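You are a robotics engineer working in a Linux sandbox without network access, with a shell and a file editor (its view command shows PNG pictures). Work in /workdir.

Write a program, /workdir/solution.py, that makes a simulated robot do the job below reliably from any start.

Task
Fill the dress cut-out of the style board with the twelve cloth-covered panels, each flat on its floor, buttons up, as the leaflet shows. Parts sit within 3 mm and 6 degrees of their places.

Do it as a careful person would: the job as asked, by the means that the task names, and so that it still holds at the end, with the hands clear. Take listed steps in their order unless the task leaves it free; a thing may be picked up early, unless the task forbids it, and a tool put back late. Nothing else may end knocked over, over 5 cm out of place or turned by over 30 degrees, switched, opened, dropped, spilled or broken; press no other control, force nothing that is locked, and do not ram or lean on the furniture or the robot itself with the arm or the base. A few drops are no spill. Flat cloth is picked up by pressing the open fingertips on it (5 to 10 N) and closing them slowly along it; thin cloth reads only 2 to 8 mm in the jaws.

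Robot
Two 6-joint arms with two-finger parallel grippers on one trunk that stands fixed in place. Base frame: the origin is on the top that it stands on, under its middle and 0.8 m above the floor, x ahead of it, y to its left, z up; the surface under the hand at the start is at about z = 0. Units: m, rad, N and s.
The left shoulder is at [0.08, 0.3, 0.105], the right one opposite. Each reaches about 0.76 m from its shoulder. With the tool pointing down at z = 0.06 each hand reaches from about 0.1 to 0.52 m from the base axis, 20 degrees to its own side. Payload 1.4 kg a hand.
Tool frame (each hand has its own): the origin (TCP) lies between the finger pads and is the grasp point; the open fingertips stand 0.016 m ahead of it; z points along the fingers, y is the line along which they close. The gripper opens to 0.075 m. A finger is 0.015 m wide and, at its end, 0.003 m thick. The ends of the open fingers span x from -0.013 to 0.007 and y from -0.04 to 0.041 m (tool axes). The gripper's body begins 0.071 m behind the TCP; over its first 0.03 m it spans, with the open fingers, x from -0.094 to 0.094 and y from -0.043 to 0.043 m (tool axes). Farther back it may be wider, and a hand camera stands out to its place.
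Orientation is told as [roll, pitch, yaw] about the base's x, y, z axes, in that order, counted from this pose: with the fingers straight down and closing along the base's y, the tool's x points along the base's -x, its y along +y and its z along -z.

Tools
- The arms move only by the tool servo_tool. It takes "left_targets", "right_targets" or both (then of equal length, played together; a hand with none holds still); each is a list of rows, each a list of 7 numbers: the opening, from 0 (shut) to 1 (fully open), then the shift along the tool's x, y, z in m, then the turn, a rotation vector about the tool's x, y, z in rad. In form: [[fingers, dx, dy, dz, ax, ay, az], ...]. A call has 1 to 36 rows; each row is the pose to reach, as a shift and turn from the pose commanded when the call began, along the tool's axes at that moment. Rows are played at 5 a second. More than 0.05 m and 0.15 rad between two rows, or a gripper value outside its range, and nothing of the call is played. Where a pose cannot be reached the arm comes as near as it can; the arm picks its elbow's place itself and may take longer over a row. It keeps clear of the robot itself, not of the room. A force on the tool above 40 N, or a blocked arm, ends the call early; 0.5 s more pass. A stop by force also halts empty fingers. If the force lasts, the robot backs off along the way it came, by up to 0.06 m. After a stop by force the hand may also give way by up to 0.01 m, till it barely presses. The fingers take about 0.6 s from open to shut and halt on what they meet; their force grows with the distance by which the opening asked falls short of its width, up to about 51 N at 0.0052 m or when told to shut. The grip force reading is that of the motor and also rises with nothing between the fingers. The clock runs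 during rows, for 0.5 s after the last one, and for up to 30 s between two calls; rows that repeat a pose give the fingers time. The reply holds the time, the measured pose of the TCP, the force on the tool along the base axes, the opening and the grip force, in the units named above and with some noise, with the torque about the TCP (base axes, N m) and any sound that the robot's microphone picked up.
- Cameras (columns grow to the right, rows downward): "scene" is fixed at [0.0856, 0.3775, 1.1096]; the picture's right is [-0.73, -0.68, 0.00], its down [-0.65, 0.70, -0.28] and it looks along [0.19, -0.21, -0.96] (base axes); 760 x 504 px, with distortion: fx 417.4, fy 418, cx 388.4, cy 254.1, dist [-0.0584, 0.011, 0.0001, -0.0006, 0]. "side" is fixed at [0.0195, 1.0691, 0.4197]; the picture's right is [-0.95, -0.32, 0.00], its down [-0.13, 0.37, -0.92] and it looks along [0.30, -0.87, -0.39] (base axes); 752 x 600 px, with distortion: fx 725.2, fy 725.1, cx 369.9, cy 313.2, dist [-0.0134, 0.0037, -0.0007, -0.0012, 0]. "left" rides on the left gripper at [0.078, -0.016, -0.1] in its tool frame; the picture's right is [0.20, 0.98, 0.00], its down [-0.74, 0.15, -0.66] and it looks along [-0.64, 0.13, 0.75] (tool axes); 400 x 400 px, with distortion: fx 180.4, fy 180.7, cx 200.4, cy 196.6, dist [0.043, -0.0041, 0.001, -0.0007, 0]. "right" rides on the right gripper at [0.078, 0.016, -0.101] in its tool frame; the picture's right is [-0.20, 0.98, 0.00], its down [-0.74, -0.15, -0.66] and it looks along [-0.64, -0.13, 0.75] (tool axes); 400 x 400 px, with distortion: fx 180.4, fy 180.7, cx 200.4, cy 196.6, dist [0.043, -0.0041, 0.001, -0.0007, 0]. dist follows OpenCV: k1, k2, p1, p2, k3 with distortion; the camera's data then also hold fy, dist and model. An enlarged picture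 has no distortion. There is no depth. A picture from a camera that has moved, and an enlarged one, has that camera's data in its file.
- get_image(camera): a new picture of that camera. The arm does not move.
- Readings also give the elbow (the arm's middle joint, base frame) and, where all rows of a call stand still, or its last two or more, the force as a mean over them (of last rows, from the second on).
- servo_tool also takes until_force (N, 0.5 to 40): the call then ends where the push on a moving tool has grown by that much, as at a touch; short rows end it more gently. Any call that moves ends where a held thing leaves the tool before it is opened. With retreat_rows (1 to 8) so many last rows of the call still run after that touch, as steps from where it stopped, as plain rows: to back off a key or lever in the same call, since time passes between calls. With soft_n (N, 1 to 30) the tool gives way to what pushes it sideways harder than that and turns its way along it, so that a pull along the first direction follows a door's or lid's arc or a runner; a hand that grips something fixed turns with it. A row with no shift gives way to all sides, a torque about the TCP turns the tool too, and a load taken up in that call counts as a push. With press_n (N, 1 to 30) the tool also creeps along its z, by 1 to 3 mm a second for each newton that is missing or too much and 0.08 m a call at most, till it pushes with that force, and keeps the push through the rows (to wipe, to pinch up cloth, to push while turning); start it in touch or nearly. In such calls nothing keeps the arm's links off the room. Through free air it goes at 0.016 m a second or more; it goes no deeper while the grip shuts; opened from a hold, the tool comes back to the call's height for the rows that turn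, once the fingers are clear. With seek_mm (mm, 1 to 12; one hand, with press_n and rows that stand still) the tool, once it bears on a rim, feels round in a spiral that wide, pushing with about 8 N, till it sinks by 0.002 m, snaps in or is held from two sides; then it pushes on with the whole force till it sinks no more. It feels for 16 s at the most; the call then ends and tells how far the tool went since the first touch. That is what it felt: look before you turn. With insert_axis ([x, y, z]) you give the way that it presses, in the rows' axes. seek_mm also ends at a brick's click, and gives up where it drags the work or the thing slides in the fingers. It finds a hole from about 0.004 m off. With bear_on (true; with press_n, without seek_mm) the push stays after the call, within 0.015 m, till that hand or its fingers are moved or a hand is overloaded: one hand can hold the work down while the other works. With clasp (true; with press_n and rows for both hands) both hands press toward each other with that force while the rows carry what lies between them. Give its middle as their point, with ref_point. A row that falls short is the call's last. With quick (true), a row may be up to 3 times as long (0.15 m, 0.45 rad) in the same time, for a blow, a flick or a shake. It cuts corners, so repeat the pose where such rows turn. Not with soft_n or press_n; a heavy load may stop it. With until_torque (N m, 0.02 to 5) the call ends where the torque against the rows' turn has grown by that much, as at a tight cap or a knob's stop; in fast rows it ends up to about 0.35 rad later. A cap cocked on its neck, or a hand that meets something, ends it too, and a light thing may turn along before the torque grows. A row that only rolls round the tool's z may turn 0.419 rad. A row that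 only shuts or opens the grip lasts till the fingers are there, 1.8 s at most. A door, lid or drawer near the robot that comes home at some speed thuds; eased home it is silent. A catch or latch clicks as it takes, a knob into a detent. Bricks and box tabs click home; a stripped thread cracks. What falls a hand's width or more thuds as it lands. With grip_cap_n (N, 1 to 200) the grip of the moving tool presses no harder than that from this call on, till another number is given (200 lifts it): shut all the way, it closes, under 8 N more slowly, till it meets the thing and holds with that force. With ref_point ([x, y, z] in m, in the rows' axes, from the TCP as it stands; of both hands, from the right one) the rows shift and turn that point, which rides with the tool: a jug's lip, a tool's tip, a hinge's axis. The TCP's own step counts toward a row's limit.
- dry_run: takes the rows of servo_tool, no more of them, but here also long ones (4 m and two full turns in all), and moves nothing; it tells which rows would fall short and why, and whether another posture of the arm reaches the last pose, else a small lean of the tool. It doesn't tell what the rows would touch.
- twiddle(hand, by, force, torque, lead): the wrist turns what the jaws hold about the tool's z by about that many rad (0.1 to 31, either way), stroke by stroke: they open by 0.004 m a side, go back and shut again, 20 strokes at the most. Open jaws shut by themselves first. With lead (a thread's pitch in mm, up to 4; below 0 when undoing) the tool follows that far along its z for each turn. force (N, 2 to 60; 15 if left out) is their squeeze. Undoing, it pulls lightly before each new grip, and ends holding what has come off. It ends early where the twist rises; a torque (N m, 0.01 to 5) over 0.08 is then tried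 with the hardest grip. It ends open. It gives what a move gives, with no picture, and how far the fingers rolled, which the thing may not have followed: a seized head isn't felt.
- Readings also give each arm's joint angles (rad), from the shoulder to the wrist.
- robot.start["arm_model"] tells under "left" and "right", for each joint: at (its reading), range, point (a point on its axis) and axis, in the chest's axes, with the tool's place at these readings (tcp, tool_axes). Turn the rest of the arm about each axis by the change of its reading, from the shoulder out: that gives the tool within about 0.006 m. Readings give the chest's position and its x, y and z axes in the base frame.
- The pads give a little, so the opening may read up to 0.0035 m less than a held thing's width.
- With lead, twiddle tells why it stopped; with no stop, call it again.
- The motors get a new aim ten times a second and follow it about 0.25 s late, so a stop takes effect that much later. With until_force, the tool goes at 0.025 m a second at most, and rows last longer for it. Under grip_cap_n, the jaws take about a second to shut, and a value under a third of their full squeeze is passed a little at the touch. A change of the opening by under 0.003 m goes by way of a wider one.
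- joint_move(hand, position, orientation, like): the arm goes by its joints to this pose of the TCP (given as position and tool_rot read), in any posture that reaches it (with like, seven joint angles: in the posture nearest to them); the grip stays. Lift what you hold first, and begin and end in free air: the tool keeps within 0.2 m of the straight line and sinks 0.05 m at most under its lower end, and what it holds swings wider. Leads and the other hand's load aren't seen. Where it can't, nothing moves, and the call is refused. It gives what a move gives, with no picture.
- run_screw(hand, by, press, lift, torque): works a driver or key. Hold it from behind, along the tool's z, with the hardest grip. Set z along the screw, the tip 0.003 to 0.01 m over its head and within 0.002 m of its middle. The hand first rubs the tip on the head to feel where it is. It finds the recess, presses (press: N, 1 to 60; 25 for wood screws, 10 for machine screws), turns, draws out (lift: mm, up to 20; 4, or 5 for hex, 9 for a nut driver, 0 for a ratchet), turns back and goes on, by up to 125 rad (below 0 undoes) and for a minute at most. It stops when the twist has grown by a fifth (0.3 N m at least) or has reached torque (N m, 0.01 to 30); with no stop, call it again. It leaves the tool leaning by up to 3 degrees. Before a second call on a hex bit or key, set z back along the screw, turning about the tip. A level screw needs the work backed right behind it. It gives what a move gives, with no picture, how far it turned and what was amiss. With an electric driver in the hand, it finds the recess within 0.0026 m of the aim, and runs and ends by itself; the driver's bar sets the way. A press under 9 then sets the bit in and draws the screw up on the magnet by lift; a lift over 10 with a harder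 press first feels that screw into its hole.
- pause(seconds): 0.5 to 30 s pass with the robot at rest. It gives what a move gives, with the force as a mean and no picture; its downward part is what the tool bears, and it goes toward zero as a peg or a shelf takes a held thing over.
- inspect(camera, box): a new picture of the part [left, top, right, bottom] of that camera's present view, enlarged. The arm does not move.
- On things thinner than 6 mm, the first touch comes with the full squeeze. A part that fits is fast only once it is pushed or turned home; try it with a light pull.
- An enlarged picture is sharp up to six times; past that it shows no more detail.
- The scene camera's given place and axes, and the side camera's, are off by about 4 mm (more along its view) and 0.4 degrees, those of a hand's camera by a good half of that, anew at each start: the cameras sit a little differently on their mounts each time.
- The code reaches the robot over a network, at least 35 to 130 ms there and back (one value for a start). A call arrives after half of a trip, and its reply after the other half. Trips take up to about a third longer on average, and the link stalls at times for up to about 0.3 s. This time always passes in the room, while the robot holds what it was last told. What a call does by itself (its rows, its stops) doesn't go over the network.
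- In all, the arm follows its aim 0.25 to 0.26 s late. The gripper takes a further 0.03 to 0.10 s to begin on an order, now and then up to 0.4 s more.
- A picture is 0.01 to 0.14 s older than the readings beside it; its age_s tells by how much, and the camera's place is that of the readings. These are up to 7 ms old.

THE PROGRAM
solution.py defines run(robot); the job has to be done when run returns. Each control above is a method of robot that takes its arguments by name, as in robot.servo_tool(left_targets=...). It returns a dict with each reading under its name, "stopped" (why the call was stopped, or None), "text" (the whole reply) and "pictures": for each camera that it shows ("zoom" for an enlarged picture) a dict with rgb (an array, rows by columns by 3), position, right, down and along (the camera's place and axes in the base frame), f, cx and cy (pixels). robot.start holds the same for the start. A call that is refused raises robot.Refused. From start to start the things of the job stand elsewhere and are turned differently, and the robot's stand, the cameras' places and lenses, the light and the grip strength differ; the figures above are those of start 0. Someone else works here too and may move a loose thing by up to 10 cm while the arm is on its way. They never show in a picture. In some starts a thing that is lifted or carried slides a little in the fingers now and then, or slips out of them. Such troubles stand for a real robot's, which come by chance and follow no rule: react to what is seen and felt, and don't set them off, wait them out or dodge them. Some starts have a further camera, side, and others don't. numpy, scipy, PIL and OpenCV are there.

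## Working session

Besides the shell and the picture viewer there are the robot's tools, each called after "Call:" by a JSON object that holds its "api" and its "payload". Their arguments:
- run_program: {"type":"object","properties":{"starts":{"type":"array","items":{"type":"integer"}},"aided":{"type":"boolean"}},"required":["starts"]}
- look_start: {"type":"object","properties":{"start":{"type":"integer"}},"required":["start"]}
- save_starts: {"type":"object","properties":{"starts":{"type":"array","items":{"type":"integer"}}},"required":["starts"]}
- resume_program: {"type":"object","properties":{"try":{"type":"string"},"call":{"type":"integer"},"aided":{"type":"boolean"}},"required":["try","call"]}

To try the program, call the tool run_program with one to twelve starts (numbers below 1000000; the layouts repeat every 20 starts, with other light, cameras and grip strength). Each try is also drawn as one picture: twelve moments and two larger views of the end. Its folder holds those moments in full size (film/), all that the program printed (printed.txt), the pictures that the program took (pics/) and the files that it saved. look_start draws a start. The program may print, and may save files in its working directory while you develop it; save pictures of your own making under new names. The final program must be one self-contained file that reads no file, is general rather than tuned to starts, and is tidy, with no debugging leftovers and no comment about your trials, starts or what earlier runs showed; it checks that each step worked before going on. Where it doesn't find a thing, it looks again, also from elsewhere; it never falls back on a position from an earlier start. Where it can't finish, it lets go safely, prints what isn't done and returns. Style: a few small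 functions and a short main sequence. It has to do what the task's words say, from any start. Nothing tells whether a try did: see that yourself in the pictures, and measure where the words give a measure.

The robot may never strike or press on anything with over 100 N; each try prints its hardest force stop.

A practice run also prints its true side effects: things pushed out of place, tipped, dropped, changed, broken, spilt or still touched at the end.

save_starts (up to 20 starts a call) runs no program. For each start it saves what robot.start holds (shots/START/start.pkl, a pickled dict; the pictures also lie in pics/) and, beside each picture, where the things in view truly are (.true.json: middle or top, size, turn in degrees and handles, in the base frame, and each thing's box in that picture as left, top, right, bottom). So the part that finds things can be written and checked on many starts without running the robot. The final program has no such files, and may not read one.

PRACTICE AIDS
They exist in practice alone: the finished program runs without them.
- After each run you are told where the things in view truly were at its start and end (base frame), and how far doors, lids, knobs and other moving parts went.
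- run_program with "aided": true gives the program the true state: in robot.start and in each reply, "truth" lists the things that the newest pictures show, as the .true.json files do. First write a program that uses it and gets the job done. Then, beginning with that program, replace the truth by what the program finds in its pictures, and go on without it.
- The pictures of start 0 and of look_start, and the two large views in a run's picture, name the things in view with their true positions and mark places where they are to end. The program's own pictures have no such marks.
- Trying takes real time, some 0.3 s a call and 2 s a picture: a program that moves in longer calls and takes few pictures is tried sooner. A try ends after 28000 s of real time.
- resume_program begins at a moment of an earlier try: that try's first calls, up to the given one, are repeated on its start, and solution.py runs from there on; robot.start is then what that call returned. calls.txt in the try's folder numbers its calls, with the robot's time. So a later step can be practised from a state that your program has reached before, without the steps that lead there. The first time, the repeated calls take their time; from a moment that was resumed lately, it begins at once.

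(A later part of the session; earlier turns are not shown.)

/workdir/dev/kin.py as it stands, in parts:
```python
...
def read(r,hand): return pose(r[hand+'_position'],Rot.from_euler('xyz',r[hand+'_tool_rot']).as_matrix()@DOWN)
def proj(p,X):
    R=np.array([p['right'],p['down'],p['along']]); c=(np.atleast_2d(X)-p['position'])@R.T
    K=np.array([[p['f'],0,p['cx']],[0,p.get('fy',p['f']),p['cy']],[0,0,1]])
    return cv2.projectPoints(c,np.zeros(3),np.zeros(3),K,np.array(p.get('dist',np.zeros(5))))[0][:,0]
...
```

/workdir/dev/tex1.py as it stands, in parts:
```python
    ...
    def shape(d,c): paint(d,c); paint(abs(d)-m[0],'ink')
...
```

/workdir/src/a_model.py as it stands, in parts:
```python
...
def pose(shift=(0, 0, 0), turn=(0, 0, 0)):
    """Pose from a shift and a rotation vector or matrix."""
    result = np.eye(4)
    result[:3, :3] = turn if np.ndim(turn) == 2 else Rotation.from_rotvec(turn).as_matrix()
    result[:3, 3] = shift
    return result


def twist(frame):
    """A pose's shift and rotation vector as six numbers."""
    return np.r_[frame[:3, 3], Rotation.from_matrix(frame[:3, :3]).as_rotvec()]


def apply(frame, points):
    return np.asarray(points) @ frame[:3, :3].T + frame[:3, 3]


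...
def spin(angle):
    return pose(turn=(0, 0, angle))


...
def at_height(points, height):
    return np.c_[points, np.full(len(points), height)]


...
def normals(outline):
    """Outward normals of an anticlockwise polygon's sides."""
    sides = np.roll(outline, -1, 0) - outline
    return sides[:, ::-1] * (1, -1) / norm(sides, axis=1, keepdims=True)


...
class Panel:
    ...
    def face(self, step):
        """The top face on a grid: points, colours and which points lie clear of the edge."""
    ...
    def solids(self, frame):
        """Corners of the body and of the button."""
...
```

Call:
{"api": "run_program", "payload": {"starts": [3], "aided": true}}

```text
start 3: the program crashed; ended at 9 s after 7 calls; force stops 0; side effects: none; picture: runs/007_start3/film.png
truly, at the start (base frame, m): dress style board middle [0.332, 0.21, 0.011], turned -90.0 degrees; pink bodice panel middle [0.426, 0.008, 0.024], turned -84.0 degrees; yellow bodice panel middle [0.272, 0.394, 0.024], turned 93.0 degrees; green sleeve panel middle [0.402, -0.209, 0.015], turned -179.0 degrees; blue sleeve panel middle [0.425, 0.59, 0.015], turned -157.0 degrees; purple waistband panel middle [0.238, 0.527, 0.024], turned -10.0 degrees; orange peplum panel middle [0.619, -0.173, 0.015], turned -126.0 degrees; teal peplum panel middle [0.442, 0.412, 0.024], turned 23.0 degrees; blue gore panel middle [0.23, -0.082, 0.024], turned -100.0 degrees; red gore panel middle [0.322, -0.084, 0.024], turned -174.0 degrees; green gore panel middle [0.253, 0.584, 0.015], turned -89.0 degrees; yellow flounce panel middle [0.424, 0.498, 0.024], turned -5.0 degrees; pink flounce panel middle [0.228, 0.006, 0.024], turned 174.0 degrees; yellow tailor chalk middle [0.326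, -0.312, 0.004], turned -70.0 degrees; pattern weight middle [0.33, -0.43, 0.02], turned -90.0 degrees; first panel board middle [0.332, 0.457, 0.007], turned -90.0 degrees
truly, at the end (base frame, m): dress style board middle [0.332, 0.21, 0.011], turned -90.0 degrees; pink bodice panel middle [0.426, 0.008, 0.024], turned -84.0 degrees; yellow bodice panel middle [0.272, 0.394, 0.024], turned 93.0 degrees; green sleeve panel middle [0.402, -0.209, 0.015], turned -179.0 degrees; blue sleeve panel middle [0.425, 0.59, 0.015], turned -157.0 degrees; purple waistband panel middle [0.238, 0.527, 0.024], turned -10.0 degrees; orange peplum panel middle [0.619, -0.173, 0.015], turned -126.0 degrees; teal peplum panel middle [0.442, 0.412, 0.024], turned 23.0 degrees; blue gore panel middle [0.23, -0.082, 0.024], turned -100.0 degrees; red gore panel middle [0.322, -0.084, 0.024], turned -174.0 degrees; green gore panel middle [0.253, 0.584, 0.015], turned -89.0 degrees; yellow flounce panel middle [0.424, 0.498, 0.024], turned -5.0 degrees; pink flounce panel middle [0.228, 0.006, 0.024], turned 174.0 degrees; yellow tailor chalk middle [0.326, -0.312, 0.004], turned -70.0 degrees; first panel board middle [0.332, 0.457, 0.007], turned -90.0 degrees; pattern weight middle [0.33, -0.43, 0.02], turned -90.0 degrees
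t: 4.4|left_position: [0.3024, 0.4978, 0.1581]|left_tool_rot: [0.293, -0.004, 0.52]|left_force: [1.2, 0.7, 0.2]|left_mean force: [5.24, 2.53, 2.09]|left_moment: [-0.05, -0.12, 0.03]|left_grip_width: 0 elbow: [0.19, -0.2989, 0.3452]|left joints allow a turn about the tool's z of: [2.094, -2.094]|chest position: [0.0001, -0.0001, 0.1051]|chest axes: [[1.0, 0.0, 0.0], [0.0, 1.0, 0.0], [0.0, 0.0, 1.0]]
t: 9.1|left_position: [0.3003, 0.4979, 0.1592]|left_tool_rot: [0.009, -0.297, 2.079]|left_force: [4.5, 2.9, 0.1]|left_mean force: [4.45, 2.29, 2.02]|left_moment: [-0.06, 0.01, -0.04]|left_grip_width:  elbow: [0.19, -0.2989, 0.3452]|left joints allow a turn about the tool's z of: [3.665, -0.524]|chest position: [0.0001, -0.0001, 0.1051]|chest axes: [[1.0, 0.0, 0.0], [0.0, 1.0, 0.0], [0.0, 0.0, 1.0]]
Traceback (most recent call last):
  File "solution.py", line 62, in run
    a.go(tool([.2,.7,.15],1.2))
    ~~~~^^^^^^^^^^^^^^^^^^^^^^^
  File "solution.py", line 44, in go
    a,b=ik(s.hand,s.cmd),ik(s.hand,T); n=int(np.abs(b-a).sum()/.11)+1
                                                    ~^~
TypeError: unsupported operand type(s) for -: 'NoneType' and 'float'
```

```bash
cd /workdir; cat > dev/v2.py <<'E'
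from kin import *
D=pickle.load(open('runs/007_start3/zooms.pkl','rb'))
ims=[]
for i,(p,r) in enumerate(D[:4]):
    im=(255*(p['rgb']/255.)**.6).astype('u1').copy(); T=read(r,'left'); st=.005 if i%2==0 else .02
    for a in range(-6,7):
        for b in range(-9,5):
            X=np.array([a*st,0,b*st]) if i<2 else np.array([0,a*st,b*st]); x=proj(p,T[:3,:3]@X+T[:3,3])[0]
            cv2.circle(im,tuple(x.round().astype(int)),4 if a==b==0 else 1,(255,0,0),-1)
    ims.append(cv2.resize(im[:,76:676],(400,400),interpolation=cv2.INTER_AREA))
for p,r in D[4:]: ims.append((255*(p['rgb']/255.)**.6).astype('u1'))
cv2.imwrite('pics/a.png',np.vstack([np.hstack(ims[:4]),np.hstack(ims[4:])])[...,::-1])
E
python3 dev/v2.py
```

```text
Traceback (most recent call last):
  File "/workdir/dev/v2.py", line 2, in <module>
    D=pickle.load(open('runs/007_start3/zooms.pkl','rb'))
                  ~~~~^^^^^^^^^^^^^^^^^^^^^^^^^^^^^^^^^^
FileNotFoundError: [Errno 2] No such file or directory: 'runs/007_start3/zooms.pkl'
```

View /workdir/pics/a.png

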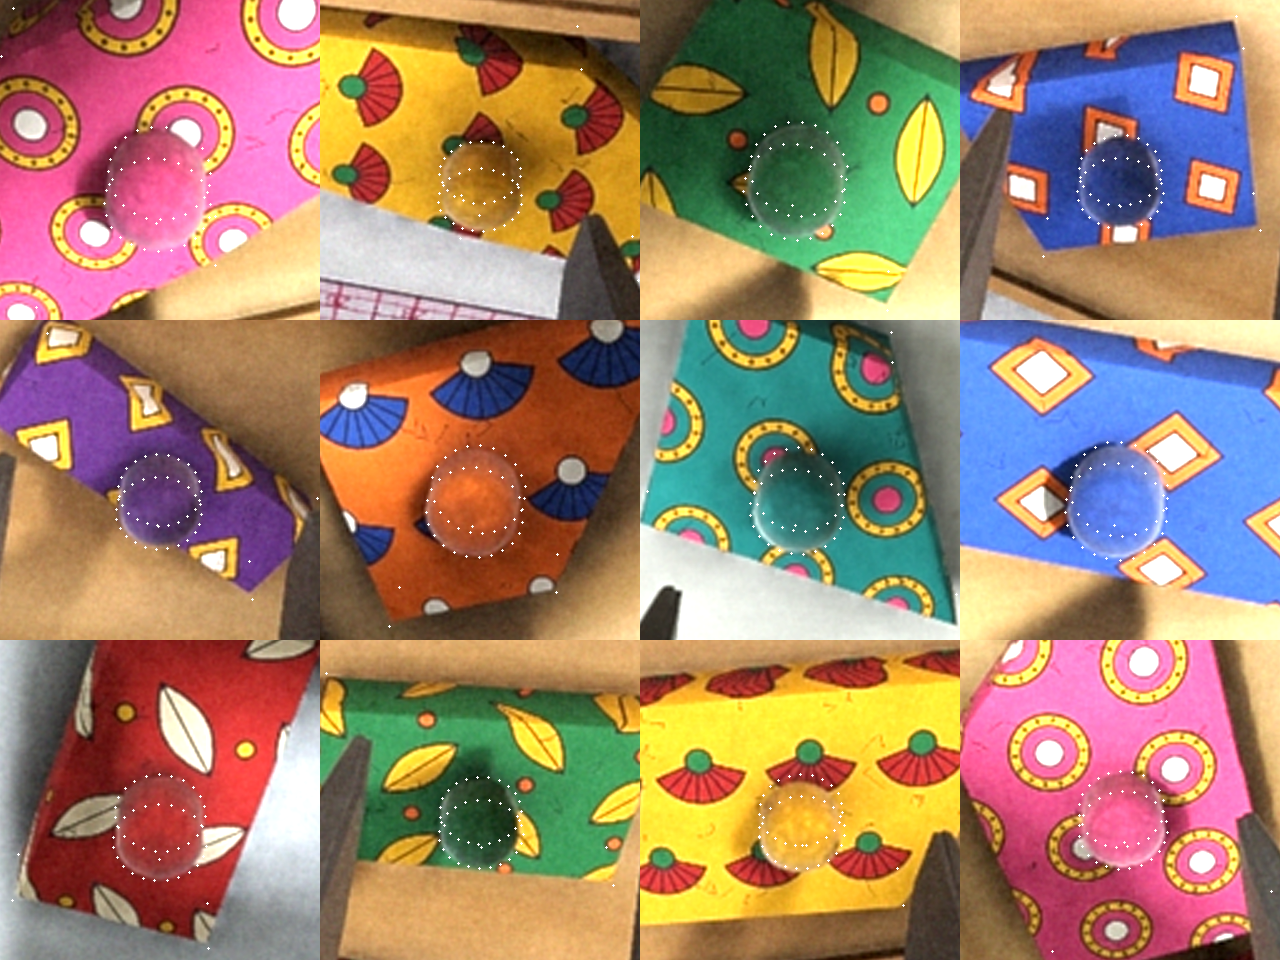

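```bash
cd /workdir; rm pics/a.png; sed -i 's/tool(\[.2,.7,.15\],1.2)/tool([.1,.62,.12],1.4)/' dev/e3.py; sed -i 's/007_/008_/' dev/v2.py; cat dev/kin.py dev/e3.py > solution.py
```

```text
(no output)
```

Call:
{"api": "run_program", "payload": {"starts": [3], "aided": true}}

```text
start 3: the program ran to its end; ended at 37 s after 21 calls; force stops 0; side effects: none; picture: runs/008_start3/film.png
truly, at the start (base frame, m): dress style board middle [0.332, 0.21, 0.011], turned -90.0 degrees; pink bodice panel middle [0.426, 0.008, 0.024], turned -84.0 degrees; yellow bodice panel middle [0.272, 0.394, 0.024], turned 93.0 degrees; green sleeve panel middle [0.402, -0.209, 0.015], turned -179.0 degrees; blue sleeve panel middle [0.425, 0.59, 0.015], turned -157.0 degrees; purple waistband panel middle [0.238, 0.527, 0.024], turned -10.0 degrees; orange peplum panel middle [0.619, -0.173, 0.015], turned -126.0 degrees; teal peplum panel middle [0.442, 0.412, 0.024], turned 23.0 degrees; blue gore panel middle [0.23, -0.082, 0.024], turned -100.0 degrees; red gore panel middle [0.322, -0.084, 0.024], turned -174.0 degrees; green gore panel middle [0.253, 0.584, 0.015], turned -89.0 degrees; yellow flounce panel middle [0.424, 0.498, 0.024], turned -5.0 degrees; pink flounce panel middle [0.228, 0.006, 0.024], turned 174.0 degrees; yellow tailor chalk middle [0.326, -0.312, 0.004], turned -70.0 degrees; pattern weight middle [0.33, -0.43, 0.02], turned -90.0 degrees; first panel board middle [0.332, 0.457, 0.007], turned -90.0 degrees
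truly, at the end (base frame, m): dress style board middle [0.332, 0.21, 0.011], turned -90.0 degrees; pink bodice panel middle [0.426, 0.008, 0.024], turned -84.0 degrees; yellow bodice panel middle [0.272, 0.394, 0.024], turned 93.0 degrees; green sleeve panel middle [0.402, -0.209, 0.015], turned -179.0 degrees; blue sleeve panel middle [0.425, 0.59, 0.015], turned -157.0 degrees; purple waistband panel middle [0.238, 0.527, 0.024], turned -10.0 degrees; orange peplum panel middle [0.619, -0.173, 0.015], turned -126.0 degrees; teal peplum panel middle [0.442, 0.412, 0.024], turned 23.0 degrees; blue gore panel middle [0.23, -0.082, 0.024], turned -100.0 degrees; red gore panel middle [0.322, -0.084, 0.024], turned -174.0 degrees; green gore panel middle [0.253, 0.584, 0.015], turned -89.0 degrees; yellow flounce panel middle [0.424, 0.498, 0.024], turned -5.0 degrees; pink flounce panel middle [0.228, 0.006, 0.024], turned 174.0 degrees; yellow tailor chalk middle [0.326, -0.312, 0.004], turned -70.0 degrees; pattern weight middle [0.33, -0.43, 0.02], turned -90.0 degrees; first panel board middle [0.332, 0.457, 0.007], turned -90.0 degrees
t: 4.4|left_position: [0.302, 0.4981, 0.1577]|left_tool_rot: [0.288, -0.002, 0.524]|left_force: [3.7, 1.8, 0.4]|left_mean force: [3.34, 1.51, 0.06]|left_moment: [-0.05, -0.12, 0.05]|left_grip_width: 0 elbow: [0.19, -0.2989, 0.3452]|left joints allow a turn about the tool's z of: [2.094, -2.094]|chest position: [0.0001, -0.0001, 0.1051]|chest axes: [[1.0, 0.0, 0.0], [0.0, 1.0, 0.0], [0.0, 0.0, 1.0]]
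t: 9.1|left_position: [0.3, 0.4981, 0.1594]|left_tool_rot: [0.007, -0.297, 2.082]|left_force: [6.3, 4.1, 1.9]|left_mean force: [5.57, 2.99, 3.05]|left_moment: [-0.06, 0.01, -0.04]|left_grip_width: 0.0 elbow: [0.19, -0.2989, 0.3452]|left joints allow a turn about the tool's z of: [3.665, -0.524]|chest position: [0.0001, -0.0001, 0.1051]|chest axes: [[1.0, 0.0, 0.0], [0.0, 1.0, 0.0], [0.0, 0.0, 1.0]]
t: 26.2|left_position: [-0.0821, 0.5208, 0.1768]|left_tool_rot: [0.003, -0.009, 2.095]|left_force: [-1.7, 2.4, 0.6]|left_mean force: [-2.59, 3.76, 2.36]|left_moment: [0.08, 0.07, -0.02]|left_grip_widt ight_elbow: [0.19, -0.2989, 0.3452]|left joints allow a turn about the tool's z of: [0.0, 0.0]|chest position: [0.0001, -0.0001, 0.1051]|chest axes: [[1.0, 0.0, 0.0], [0.0, 1.0, 0.0], [0.0, 0.0, 1.0]]
t: 33.7|left_position: [0.4428, 0.2986, 0.1365]|left_tool_rot: [-0.007, -0.07, 0.005]|left_force: [-10.9, -0.9, -6.3]|left_moment: [-0.03, -0.58, 0.04]|left_grip_width: 0.0|left_finger_force: 43.6|lef 005, 0.431, 0.0, 1.272, 1.428, 1.564, 0.01]|right_elbow: [0.19, -0.2989, 0.3452]|left joints allow a turn about the tool's z of: [2.094, -2.094]|chest position: [0.0001, -0.0001, 0.1051]|chest axes: [[1.0, 0.0, 0.0], [0.0, 1.0, 0.0], [0.0, 0.0, 1.0]] None
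t: 37.3|left_position: [0.3084, 0.2984, 0.1361]|left_tool_rot: [-0.007, 0.002, 0.004]|left_force: [6
[]
```

```bash
cd /workdir; python3 dev/v2.py
```

```text
(no output)
```

View /workdir/pics/a.png

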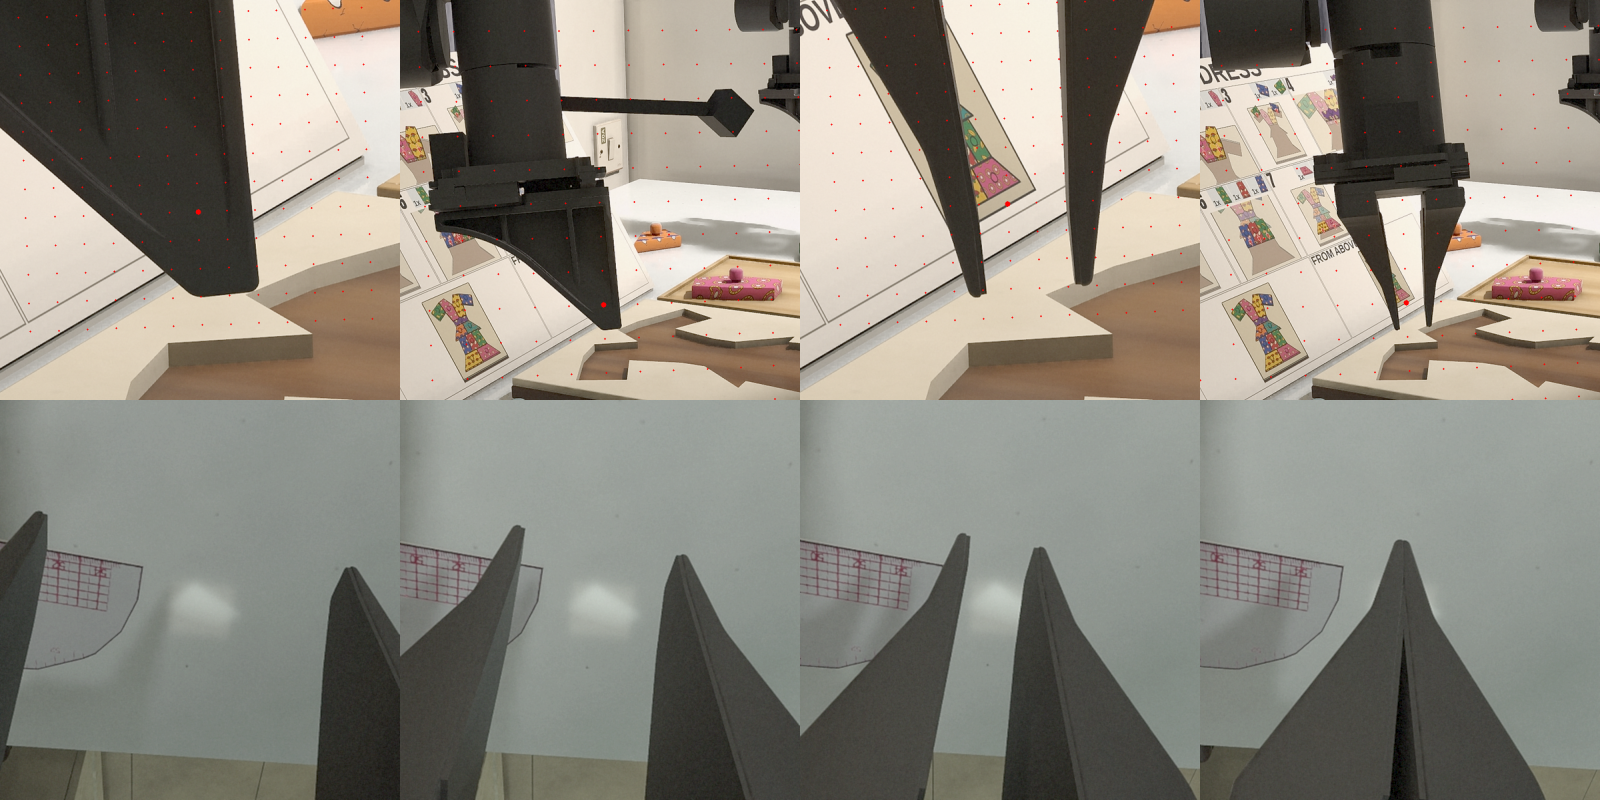

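```bash
cd /workdir
cat > src/b_vision.py <<'E'

# ---------------------------------------------------------------- seeing

def camera_frame(picture):
    axes = np.array([picture["right"], picture["down"], picture["along"]]).T
    return pose(1000 * np.array(picture["position"]), Rotation.from_matrix(axes).as_matrix())


class View:
    """A picture, the pose of its camera and the convex solids that stand in its way."""

    def __init__(self, picture, frame=None, blockers=()):
        self.rgb = np.float32(picture["rgb"])
        self.lens = np.array([[picture["f"], 0, picture["cx"]], [0, picture["f"], picture["cy"]], [0, 0, 1]])
        self.frame = camera_frame(picture) if frame is None else frame
        self.blockers = list(blockers)

    def eye(self, frame):
        return (inv(frame) @ self.frame)[:3, 3]

    def project(self, points):
        rays = apply(inv(self.frame), points) @ self.lens.T
        return rays[..., :2] / np.maximum(rays[..., 2:], 1)

    def clear(self, solids=(), margin=3):
        """1 for each pixel that no solid covers."""
        mask = np.ones(self.rgb.shape[:2], np.float32)
        for solid in [*self.blockers, *solids]:
            cv2.fillConvexPoly(mask, cv2.convexHull(np.int32(self.project(solid) * 8)), 0, shift=3)
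        return cv2.erode(mask, np.ones((2 * margin + 1,) * 2), borderValue=0)

    def flatten(self, image, frame, corner, shape, step):
        """The image as it lies on a grid in the frame's xy plane."""
        pixels = step * self.lens[0, 0] / norm(self.eye(frame))
        if pixels > 1.3:
            image = cv2.GaussianBlur(image, (0, 0), 0.4 * np.sqrt(pixels ** 2 - 1))
        grid = np.array([[step, 0, corner[0]], [0, step, corner[1]], [0, 0, 1]])
        warp = self.lens @ (inv(self.frame) @ frame)[:3, [0, 1, 3]] @ grid
        return cv2.warpPerspective(image, warp, (int(shape[1]), int(shape[0])),
                                   flags=cv2.WARP_INVERSE_MAP | cv2.INTER_LINEAR)


def blur(image, sigma):
    return cv2.GaussianBlur(image, (0, 0), sigma)


def hue(rgb):
    """Two colour coordinates that shadows leave alone; grey is 0."""
    return np.float32(rgb @ [[1, 0.5], [-1, 0.5], [0, -1]] / (rgb.sum(-1, keepdims=True) + 15))


def detail(rgb, mask, sigma):
    """The band-passed logarithm of the masked image, with brightness played down."""
    weight = np.float32(np.dstack([mask] * 3))
    level = np.log(blur(rgb * weight, sigma) / (blur(weight, sigma) + 1e-6) + 0.12 * rgb[mask].mean())
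    level -= 0.6 * level.mean(2, keepdims=True)
    level -= blur(level * weight, 4 * sigma) / (blur(weight, 4 * sigma) + 1e-6)
    return level / (level[mask].std() + 1e-6)


def best_match(image, template, mask=None):
    """Highest correlation of the template in the image, and the column and row of its corner."""
    scores = cv2.matchTemplate(image, template, cv2.TM_CCOEFF_NORMED, mask=mask)
    scores[~(abs(scores) <= 1)] = 0
    _, score, _, place = cv2.minMaxLoc(scores)
    return score, np.array(place)


def pose_step(view, frame, points, gradients, errors, guess, doubt):
    """One Gauss-Newton step from errors, in standard deviations, at points of the frame's xy plane."""
    eye, (x, y), (gx, gy) = view.eye(frame), points.T, gradients.T
    gz = (gx * (x - eye[0]) + gy * (y - eye[1])) / eye[2]
    jacobian = np.c_[gx, gy, gz, gz * y, -gz * x, gy * x - gx * y]
    trust = np.diag(1 / np.square(doubt))
    step = np.linalg.solve(jacobian.T @ jacobian + trust, jacobian.T @ errors + trust @ twist(inv(frame) @ guess))
    return frame @ pose(step[:3], step[3:])


ANY_POSE = (30, 30, 20, 0.15, 0.15, 0.5)


def visible_face(view, panel, frame, step, solids=()):
    points, _, inner = panel.face(step)
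    clear = view.clear([panel.solids(frame)[1], *solids])
    return inner & (view.flatten(clear, frame, points[0, 0], inner.shape, step) > 0.9)


def fit_panel(view, panel, guess, doubt=ANY_POSE, solids=(), steps=(1, 0.5, 0.25)):
    """Align the panel's print with the picture. Gives the pose and the correlation reached."""
    frame, score = guess, 0
    for step in steps:
        points, model, _ = panel.face(step)
        for _ in range(8):
            mask = visible_face(view, panel, frame, step, solids)
            if mask.sum() * step ** 2 < 150 or view.eye(frame)[2] < 5:
                return guess, 0
            wanted = detail(model, mask, np.hypot(1.6, 0.25 / step))
            seen = detail(view.flatten(view.rgb, frame, points[0, 0], mask.shape, step), mask, 1.6)
            score = float(np.mean(wanted[mask] * seen[mask]))
            slopes = np.stack(np.gradient((wanted + seen) / 2, step, axis=(1, 0)), -1)[mask]
            errors = (wanted - seen)[mask]
            power = np.square(errors).mean(1, keepdims=True)
            weight = 1 / (1 + power / (3 * power.mean())) / (6 * errors.std())
            last, frame = frame, pose_step(view, frame, np.repeat(points[mask], 3, 0),
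                                           (slopes * weight[..., None]).reshape(-1, 2),
                                           (errors * weight).ravel(), guess, doubt)
            if norm(twist(inv(last) @ frame) * (1, 1, 0.3, 10, 10, 30)) < 0.08 * step:
                break
    return frame, score


def match_panel(view, panel, guess, reach, turns, step=2):
    """Slide the panel's colours round the guess at each of the turns. Gives (score, pose), best first."""
    points, model, inner = panel.face(step)
    colours, pad, found = hue(view.rgb), round(reach / step), []
    clear = view.clear(margin=1)[..., None]
    colours = colours * clear + hue(model)[inner].mean(0) * (1 - clear)
    for turn in turns:
        frame = guess @ spin(turn)
        eye = view.eye(frame)
        mask = inner & (norm(points + 8 * eye[:2] / eye[2], axis=2) > BUTTON_RADIUS + 1)
        area = view.flatten(colours, frame, points[0, 0] - pad * step, np.add(mask.shape, 2 * pad), step)
        score, place = best_match(blur(area, 0.6), blur(hue(model), 0.7), np.float32(mask))
        found.append((score, frame @ pose((*(place - pad) * step, 0))))
    return sorted(found, key=lambda item: -item[0])


def agreement(view, panel, frame):
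    """How well the colours all over the face agree with the print, from 0 to 1."""
    points, model, inner = panel.face(1)
    mask = visible_face(view, panel, frame, 1)
    if mask.sum() < 0.25 * inner.sum():
        return 0
    wanted = hue(blur(model, 0.8))[mask]
    seen = hue(blur(view.flatten(view.rgb, frame, points[0, 0], mask.shape, 1), 0.6))[mask]
    if norm(np.median(seen - wanted, axis=0)) > 0.2:
        return 0
    wanted, seen = wanted - wanted.mean(0), seen - seen.mean(0)
    return float((wanted * seen).sum() / (norm(wanted) * norm(seen) + 1e-6))


def find_panel(view, panel, guesses, reach, turns, doubt=ANY_POSE, tries=4):
    """The panel's pose near one of the guesses and its score; None if it isn't there."""
    matches = [m for guess in guesses for m in match_panel(view, panel, guess, reach, turns)]
    best, tried = (None, 0.6), []
    for _, guess in sorted(matches, key=lambda item: -item[0]):
        if len(tried) == tries:
            break
        if all(norm(twist(inv(other) @ guess) * (1, 1, 1, 40, 40, 40)) > 10 for other in tried):
            tried.append(guess)
            frame, score = fit_panel(view, panel, guess, doubt, steps=(2, 1, 0.5))
            best = max(best, (frame, score * agreement(view, panel, frame)), key=lambda item: item[1])
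    return best


@lru_cache(maxsize=None)
def board_edges():
    """Points along the edges of the board's top face, and the ways from dark to light there."""
    points, ways = [], []
    for outline, side, play, spacing in ((DRESS, 1, WALL_PLAY, 1.5), (CARD, -1, 0, 6)):
        for a, b, normal in zip(outline, np.roll(outline, -1, 0), normals(outline)):
            for t in np.arange(2.5, norm(b - a) - 2.5, spacing):
                points.append(a + t * (b - a) / norm(b - a) + play * normal)
                ways.append(side * normal)
    return np.array(points), np.array(ways)


def edge_offsets(view, frame, reach, solids):
    """For each visible edge point: its index, how far off the picture shows it, and if it shows at all."""
    points, ways = board_edges()
    offsets = np.linspace(-reach - 1, reach + 1, 61)
    probes = (points[:, None] + offsets[:, None] * ways[:, None]).reshape(-1, 2)
    pixels = view.project(apply(frame, at_height(probes, 0))).T[::-1].reshape(2, len(points), -1)
    index = np.flatnonzero(map_coordinates(view.clear(solids, 2), pixels[:, :, 30], order=1) > 0.99)
    profiles = map_coordinates(view.rgb.min(2), pixels[:, index], order=1, mode="nearest")
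    spacing = offsets[1] - offsets[0]
    rise = gaussian_filter1d(profiles, max(0.35 / spacing, 1), axis=1, order=1)
    peak = rise[:, 1:-1].argmax(1) + 1
    before, at, after = (rise[np.arange(len(peak)), peak + k] for k in (-1, 0, 1))
    shift = offsets[peak] + spacing * np.clip((after - before) / (4 * at - 2 * before - 2 * after + 1e-9), -1, 1)
    return index, shift, (at / spacing > 0.08 * profiles.max(1)) & (abs(shift) < reach)


def fit_board(view, guess, doubt, solids=lambda board: [], reaches=(4, 2, 1, 1)):
    """Align the board's edges with the picture. Gives the pose and the share of edge points met."""
    (points, ways), frame = board_edges(), guess
    for reach in reaches:
        index, shift, shows = edge_offsets(view, frame, reach, solids(frame))
        if shows.sum() < 25:
            return guess, 0
        spots, way = points[index][shows], ways[index][shows]
        rays = apply(frame, at_height(spots + shift[shows, None] * way, 0))
        for spread in reach * np.array([1, 0.5, 0.3, 0.2, 0.2]):
            eye, ends = view.eye(frame), apply(inv(frame), rays)
            hits = eye[:2] + (ends[:, :2] - eye[:2]) * eye[2] / (eye[2] - ends[:, 2:])
            errors = ((hits - spots) * way).sum(1)
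            weight = 1 / (1 + (errors / spread) ** 2) / (0.4 * reach)
            frame = pose_step(view, frame, spots, way * weight[:, None], errors * weight, guess, doubt)
    return frame, np.sum(abs(errors) < 0.5) / len(index)


def match_board(view, guess, reach, turns, solids=(), step=3):
    """Slide the board's light top and dark cut-out round the guess at each of the turns."""
    corner, pad, found = CARD.min(0) - 4 * step, round(reach / step), []
    model = np.zeros(np.int32(-2 * corner[::-1] / step), np.float32)
    for outline, level in ((CARD * 1.04, -0.5), (CARD, 1), (DRESS, -1)):
        cv2.fillPoly(model, [np.int32((outline - corner) / step * 8)], level, shift=3)
    model -= blur(model, 5)
    layers = np.dstack([np.log(view.rgb.min(2) + 10), view.clear(solids)])
    for turn in turns:
        frame = guess @ spin(turn)
        light, clear = cv2.split(view.flatten(layers, frame, corner - pad * step, np.add(model.shape, 2 * pad), step))
        clear = np.float32(clear > 0.95)
        light = np.clip(light - blur(light * clear, 5) / (blur(clear, 5) + 1e-6), -0.3, 0.3) * clear
        _, score, _, place = cv2.minMaxLoc(cv2.matchTemplate(light, model, cv2.TM_CCORR))
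        found.append((score, frame @ pose((*(np.array(place) - pad) * step, 0))))
    return max(found, key=lambda item: item[0])[1]


FINGER = [(16, -4, 5.5, 2.6), (14.5, -7, 7, 3), (-10, -28, 7, 6.5), (-52, -75, 7, 21), (-71, -94, 7, 24)]


def hand_solids(opening):
    """Convex pieces of the hand in the tool frame; FINGER lists z, least x, most x and thickness."""
    body = [(x, y, z) for x in (-94, 7) for y in (-48, 48) for z in (-64, -100)]
    fingers = [[(x, side * (opening / 2 + y), z) for z, *span, thick in FINGER[k:k + 2] for x in span for y in (0, thick)]
               for side in (-1, 1) for k in range(len(FINGER) - 1)]
    return [np.array(solid) for solid in [body, *fingers]]


def mount_from_fingers(picture, mount, opening):
    """The hand camera's true pose in the tool frame, from where it sees the two fingertips."""
    view = View(picture, mount, hand_solids(opening))
    drawn, seen = blur(view.clear(margin=0), 1), np.log(view.rgb.max(2) + 10)
    seen, drawn = (np.pad(image, 60, mode="edge") for image in (seen, drawn))
    across, sums, scores = 0, 0, []
    for side in (-1, 1):
        tip = np.array([6.5, side * (opening / 2 + 1.5), 13])
        pixel = view.project(tip)
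        x, y = np.int32(pixel) + 60
        score, place = best_match(seen[y - 50:y + 54, x - 50:x + 50], drawn[y - 16:y + 20, x - 16:x + 16])
        ray = mount[:3, :3] @ inv(view.lens) @ (*(pixel + place - 34), 1)
        off_ray = np.eye(3) - np.outer(ray, ray) / (ray @ ray)
        across, sums = across + off_ray, sums + off_ray @ tip
        scores.append(score)
    return pose(np.linalg.solve(across, sums), mount[:3, :3]), min(scores)

E
cat > dev/lib.py <<'E'
import glob,pickle,time,json,sys
for f in sorted(glob.glob('/workdir/src/*.py')): exec(compile(open(f).read(),f,'exec'))
np.set_printoptions(precision=2,suppress=True,linewidth=200)
def rd(r,h): return pose(1000*np.array(r[h+'_position']),Rotation.from_euler('xyz',r[h+'_tool_rot']).as_matrix()@np.diag([-1,1,-1]))
PAN={n:Panel(n) for n in LEAFLET}
def truth_pose(t):
    T=pose([t['centre'][0]*1e3,t['centre'][1]*1e3,t['foot_top_z'][0]*1e3])@spin(np.radians(t['yaw']))
    if t['name'].startswith('dress'): return T@up(21)
    o=PAN[t['name'][:-6]].outline; return T@pose([*-(o.max(0)+o.min(0))/2,THICK])
def overlay(view,items,gain=.7,Z=1):
    im=cv2.resize((255*(view.rgb/255)**gain).astype('u1'),None,fx=Z,fy=Z,interpolation=cv2.INTER_CUBIC)
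    for T,o in items:
        o=np.asarray(o,float); o=np.concatenate([np.linspace(a,b,12) for a,b in zip(o,np.roll(o,-1,0))])
        cv2.polylines(im,[np.int32(((view.project(apply(T,at_height(o,0)))+.5)*Z-.5)*8)],True,(0,255,255),1,cv2.LINE_AA,3)
    m=cv2.resize(view.clear(margin=0),None,fx=Z,fy=Z)>.5
    im[cv2.morphologyEx(m.astype('u1'),cv2.MORPH_GRADIENT,np.ones((2,2)))>0]=(255,0,0)
    return im
def sheet(ims,n,name='a',size=None):
    if size: ims=[cv2.resize(i,size,interpolation=cv2.INTER_AREA) for i in ims]
    ims=list(ims)+[ims[0]*0]*(-len(ims)%n)
    cv2.imwrite(f'/workdir/pics/{name}.png',np.vstack([np.hstack(ims[i:i+n]) for i in range(0,len(ims),n)])[...,::-1])
E
cat > dev/t1.py <<'E'
from lib import *
R=[];ims=[]
for s in range(20):
    S=pickle.load(open(f'shots/{s}/start.pkl','rb'))
    for h in ('left','right'):
        p=dict(S['pictures'][h]); K=np.array([[p['f'],0,p['cx']],[0,p['fy'],p['cy']],[0,0,1]]); K2=np.array([[450,0,200],[0,450,240],[0,0,1.]])
        p.update(rgb=cv2.undistort(p['rgb'],K,p['dist'],None,K2),f=450,cx=200,cy=240)
        m0=inv(rd(S,h))@camera_frame(p); m,sc=mount_from_fingers(p,m0,75); R.append([*(m-m0)[:3,3],sc])
        if s<2: ims.append(overlay(View(p,m,hand_solids(75)),[]))
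R=np.array(R); print(R.T); print(np.median(R,0),R[R[:,3]>.85].mean(0),R[R[:,3]>.85].std(0))
OBS={}
for f in sorted(glob.glob('runs/006*/zooms.pkl')):
    D=pickle.load(open(f,'rb'))
    for h in ('left','right'):
        L=[d for d in D if d[1]==h and d[0].endswith('panel')]
        ms=[mount_from_fingers(d[3],inv(rd(d[4],h))@camera_frame(d[3]),45) for d in L]; m=ms[0][0].copy(); m[:3,3]=np.median([x[0][:3,3] for x in ms],0)
        sc=[];t=time.time()
        for d in L:
            H=rd(d[4],h); v=View(d[3],H@m,[apply(H,s) for s in hand_solids(45)]); P=PAN[d[0][:-6]]; T0=truth_pose(d[2])
            T,q=find_panel(v,P,[T0],30,np.radians([-10,-5,0,5,10])); sc.append(q)
            if T is not None:
                T,_=fit_panel(v,P,T,steps=(.25,)); OBS.setdefault((f,h),[]).append((H,T0@inv(T)@H))
            else: ims.append(overlay(v,[(T0,P.outline)]))
        print(f,h,np.array(sc),(time.time()-t)/len(L))
pickle.dump(OBS,open('dev/obs.pkl','wb'))
sheet(ims[:12],4)
E
python3 dev/t1.py
```

```text
[[ -6.77   8.23   1.52   0.66   1.37   0.92  -2.86  10.72   1.28  -1.74   0.77   1.31   5.93   3.5   -0.22   0.22  -1.78   2.13 -10.09   1.62   2.92  -0.58   4.95   3.19   1.61   0.88  -0.77  -0.15
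   -9.96   0.09  -0.34  -1.49   3.34   0.58  -2.33   5.17  -2.49  -0.03   2.07   2.19]
 [ -1.29   6.47   0.77   1.21   0.23   0.01   2.23   7.32  -0.31  -1.2    1.81   0.57  -4.37   5.31   2.71   1.87   0.69  -1.49  -2.56  -2.21   0.48   1.27  -3.86  -1.92   4.32  -1.73  -2.39  -2.17
   -1.35   0.8   -1.43  -1.84  -4.51   4.24   1.75   0.13  -1.75  -3.67  -0.03  -1.34]
 [  7.71 -11.73   0.11  -0.81  -2.56   1.99   6.12 -10.13   5.37  -6.62   0.46  -1.32  -7.4   -8.89   1.73   0.99  -1.99   5.11   7.73   1.52   0.06   3.42  -9.94   1.49   0.86   3.48   1.98  -1.01
    8.63   0.2   -2.37   6.2  -10.76  -0.04   3.33   3.75   1.92   3.65   9.04   8.06]
 [  0.68   0.73   0.94   0.88   0.94   0.73   0.96   0.87   0.64   0.73   0.96   0.85   0.87   0.8    0.94   0.89   0.64   0.75   0.8    0.91   0.93   0.91   0.83   0.82   0.86   0.94   0.84   0.71
    0.91   0.84   0.94   0.78   0.68   0.93   0.97   0.79   0.91   0.88   0.56   0.68]]
[ 0.82 -0.01  1.24  0.86] [0.5  0.68 0.65 0.92] [3.77 2.78 4.08 0.03]
runs/006_start15/zooms.pkl left [0.96 0.93 0.96 0.95 0.98 0.97 0.97 0.98 0.98 0.96] 0.15254967212677
runs/006_start15/zooms.pkl right [0.94 0.93 0.92 0.91 0.94 0.97 0.96 0.98 0.97 0.99 0.95 0.96] 0.15636388460795084
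runs/006_start18/zooms.pkl left [0.98 0.99 0.97 0.98 0.99 0.98 0.98 0.98] 0.13012069463729858
runs/006_start18/zooms.pkl right [0.97 0.97 0.91 0.92 0.9  0.89 0.96 0.97 0.97 0.99] 0.14428749084472656
runs/006_start2/zooms.pkl left [0.98 0.98 0.96 0.96 0.98 0.98 0.96 0.97 0.97 0.98] 0.16469037532806396
runs/006_start2/zooms.pkl right [0.95 0.97 0.88 0.9  0.87 0.88 0.95 0.97 0.96 0.98 0.96 0.98] 0.123806099096934
runs/006_start4/zooms.pkl left [0.99 0.99 0.96 0.97 0.98 0.98 0.97 0.98 0.98 0.98] 0.11485087871551514
runs/006_start4/zooms.pkl right [0.95 0.97 0.88 0.89 0.91 0.88 0.98 0.98 0.97 0.96 0.97 0.98] 0.15829394261042276
```

View /workdir/pics/a.png

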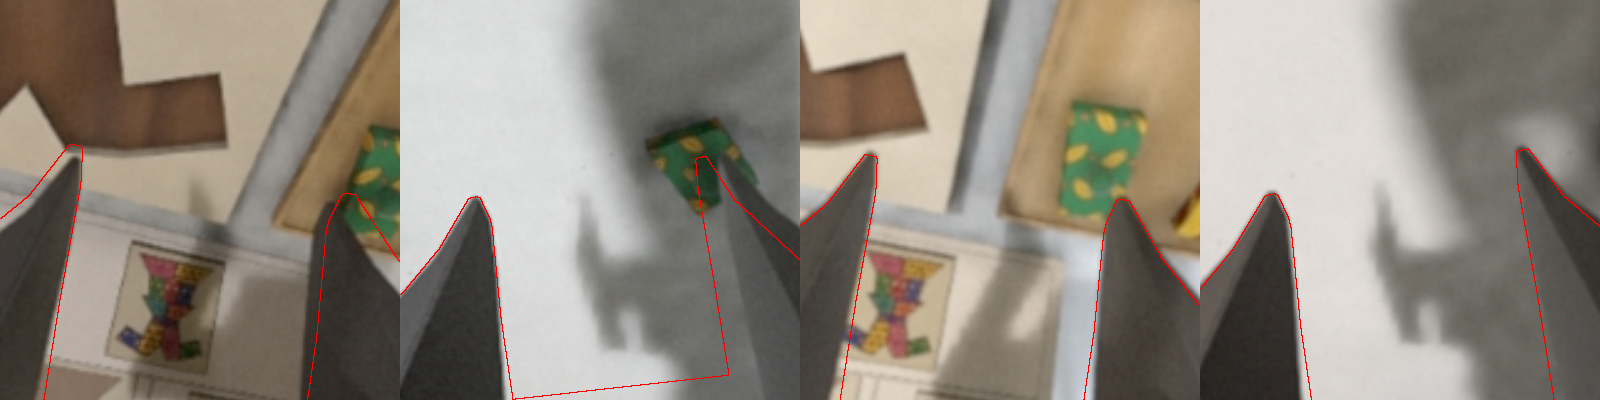

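```bash
cd /workdir; ls; ls dev src runs; wc -l src/* dev/*.py
```

```text
dev
pics
runs
shots
solution.py
src
start0
tab.py
dev:
al1.pkl
al2.pkl
board0.py
board1.py
e2.py
e3.py
edg.pkl
kin.py
lib.py
obs.pkl
rect0.py
t1.py
tex0.py
tex1.py
tex2.py
tex3.py
tex4.py
tex5.py
v1.py
v2.py

runs:
002_start1
003_start9
004_start15
004_start18
004_start9
005_start0
006_start15
006_start18
006_start2
006_start4
007_start3
008_start3

src:
a_model.py
b_vision.py
  166 src/a_model.py
  247 src/b_vision.py
   19 dev/board0.py
   37 dev/board1.py
   39 dev/e2.py
   20 dev/e3.py
   51 dev/kin.py
   21 dev/lib.py
   19 dev/rect0.py
   26 dev/t1.py
   18 dev/tex0.py
  110 dev/tex1.py
   37 dev/tex2.py
   34 dev/tex3.py
   42 dev/tex4.py
   18 dev/tex5.py
   11 dev/v1.py
   12 dev/v2.py
  927 total
```

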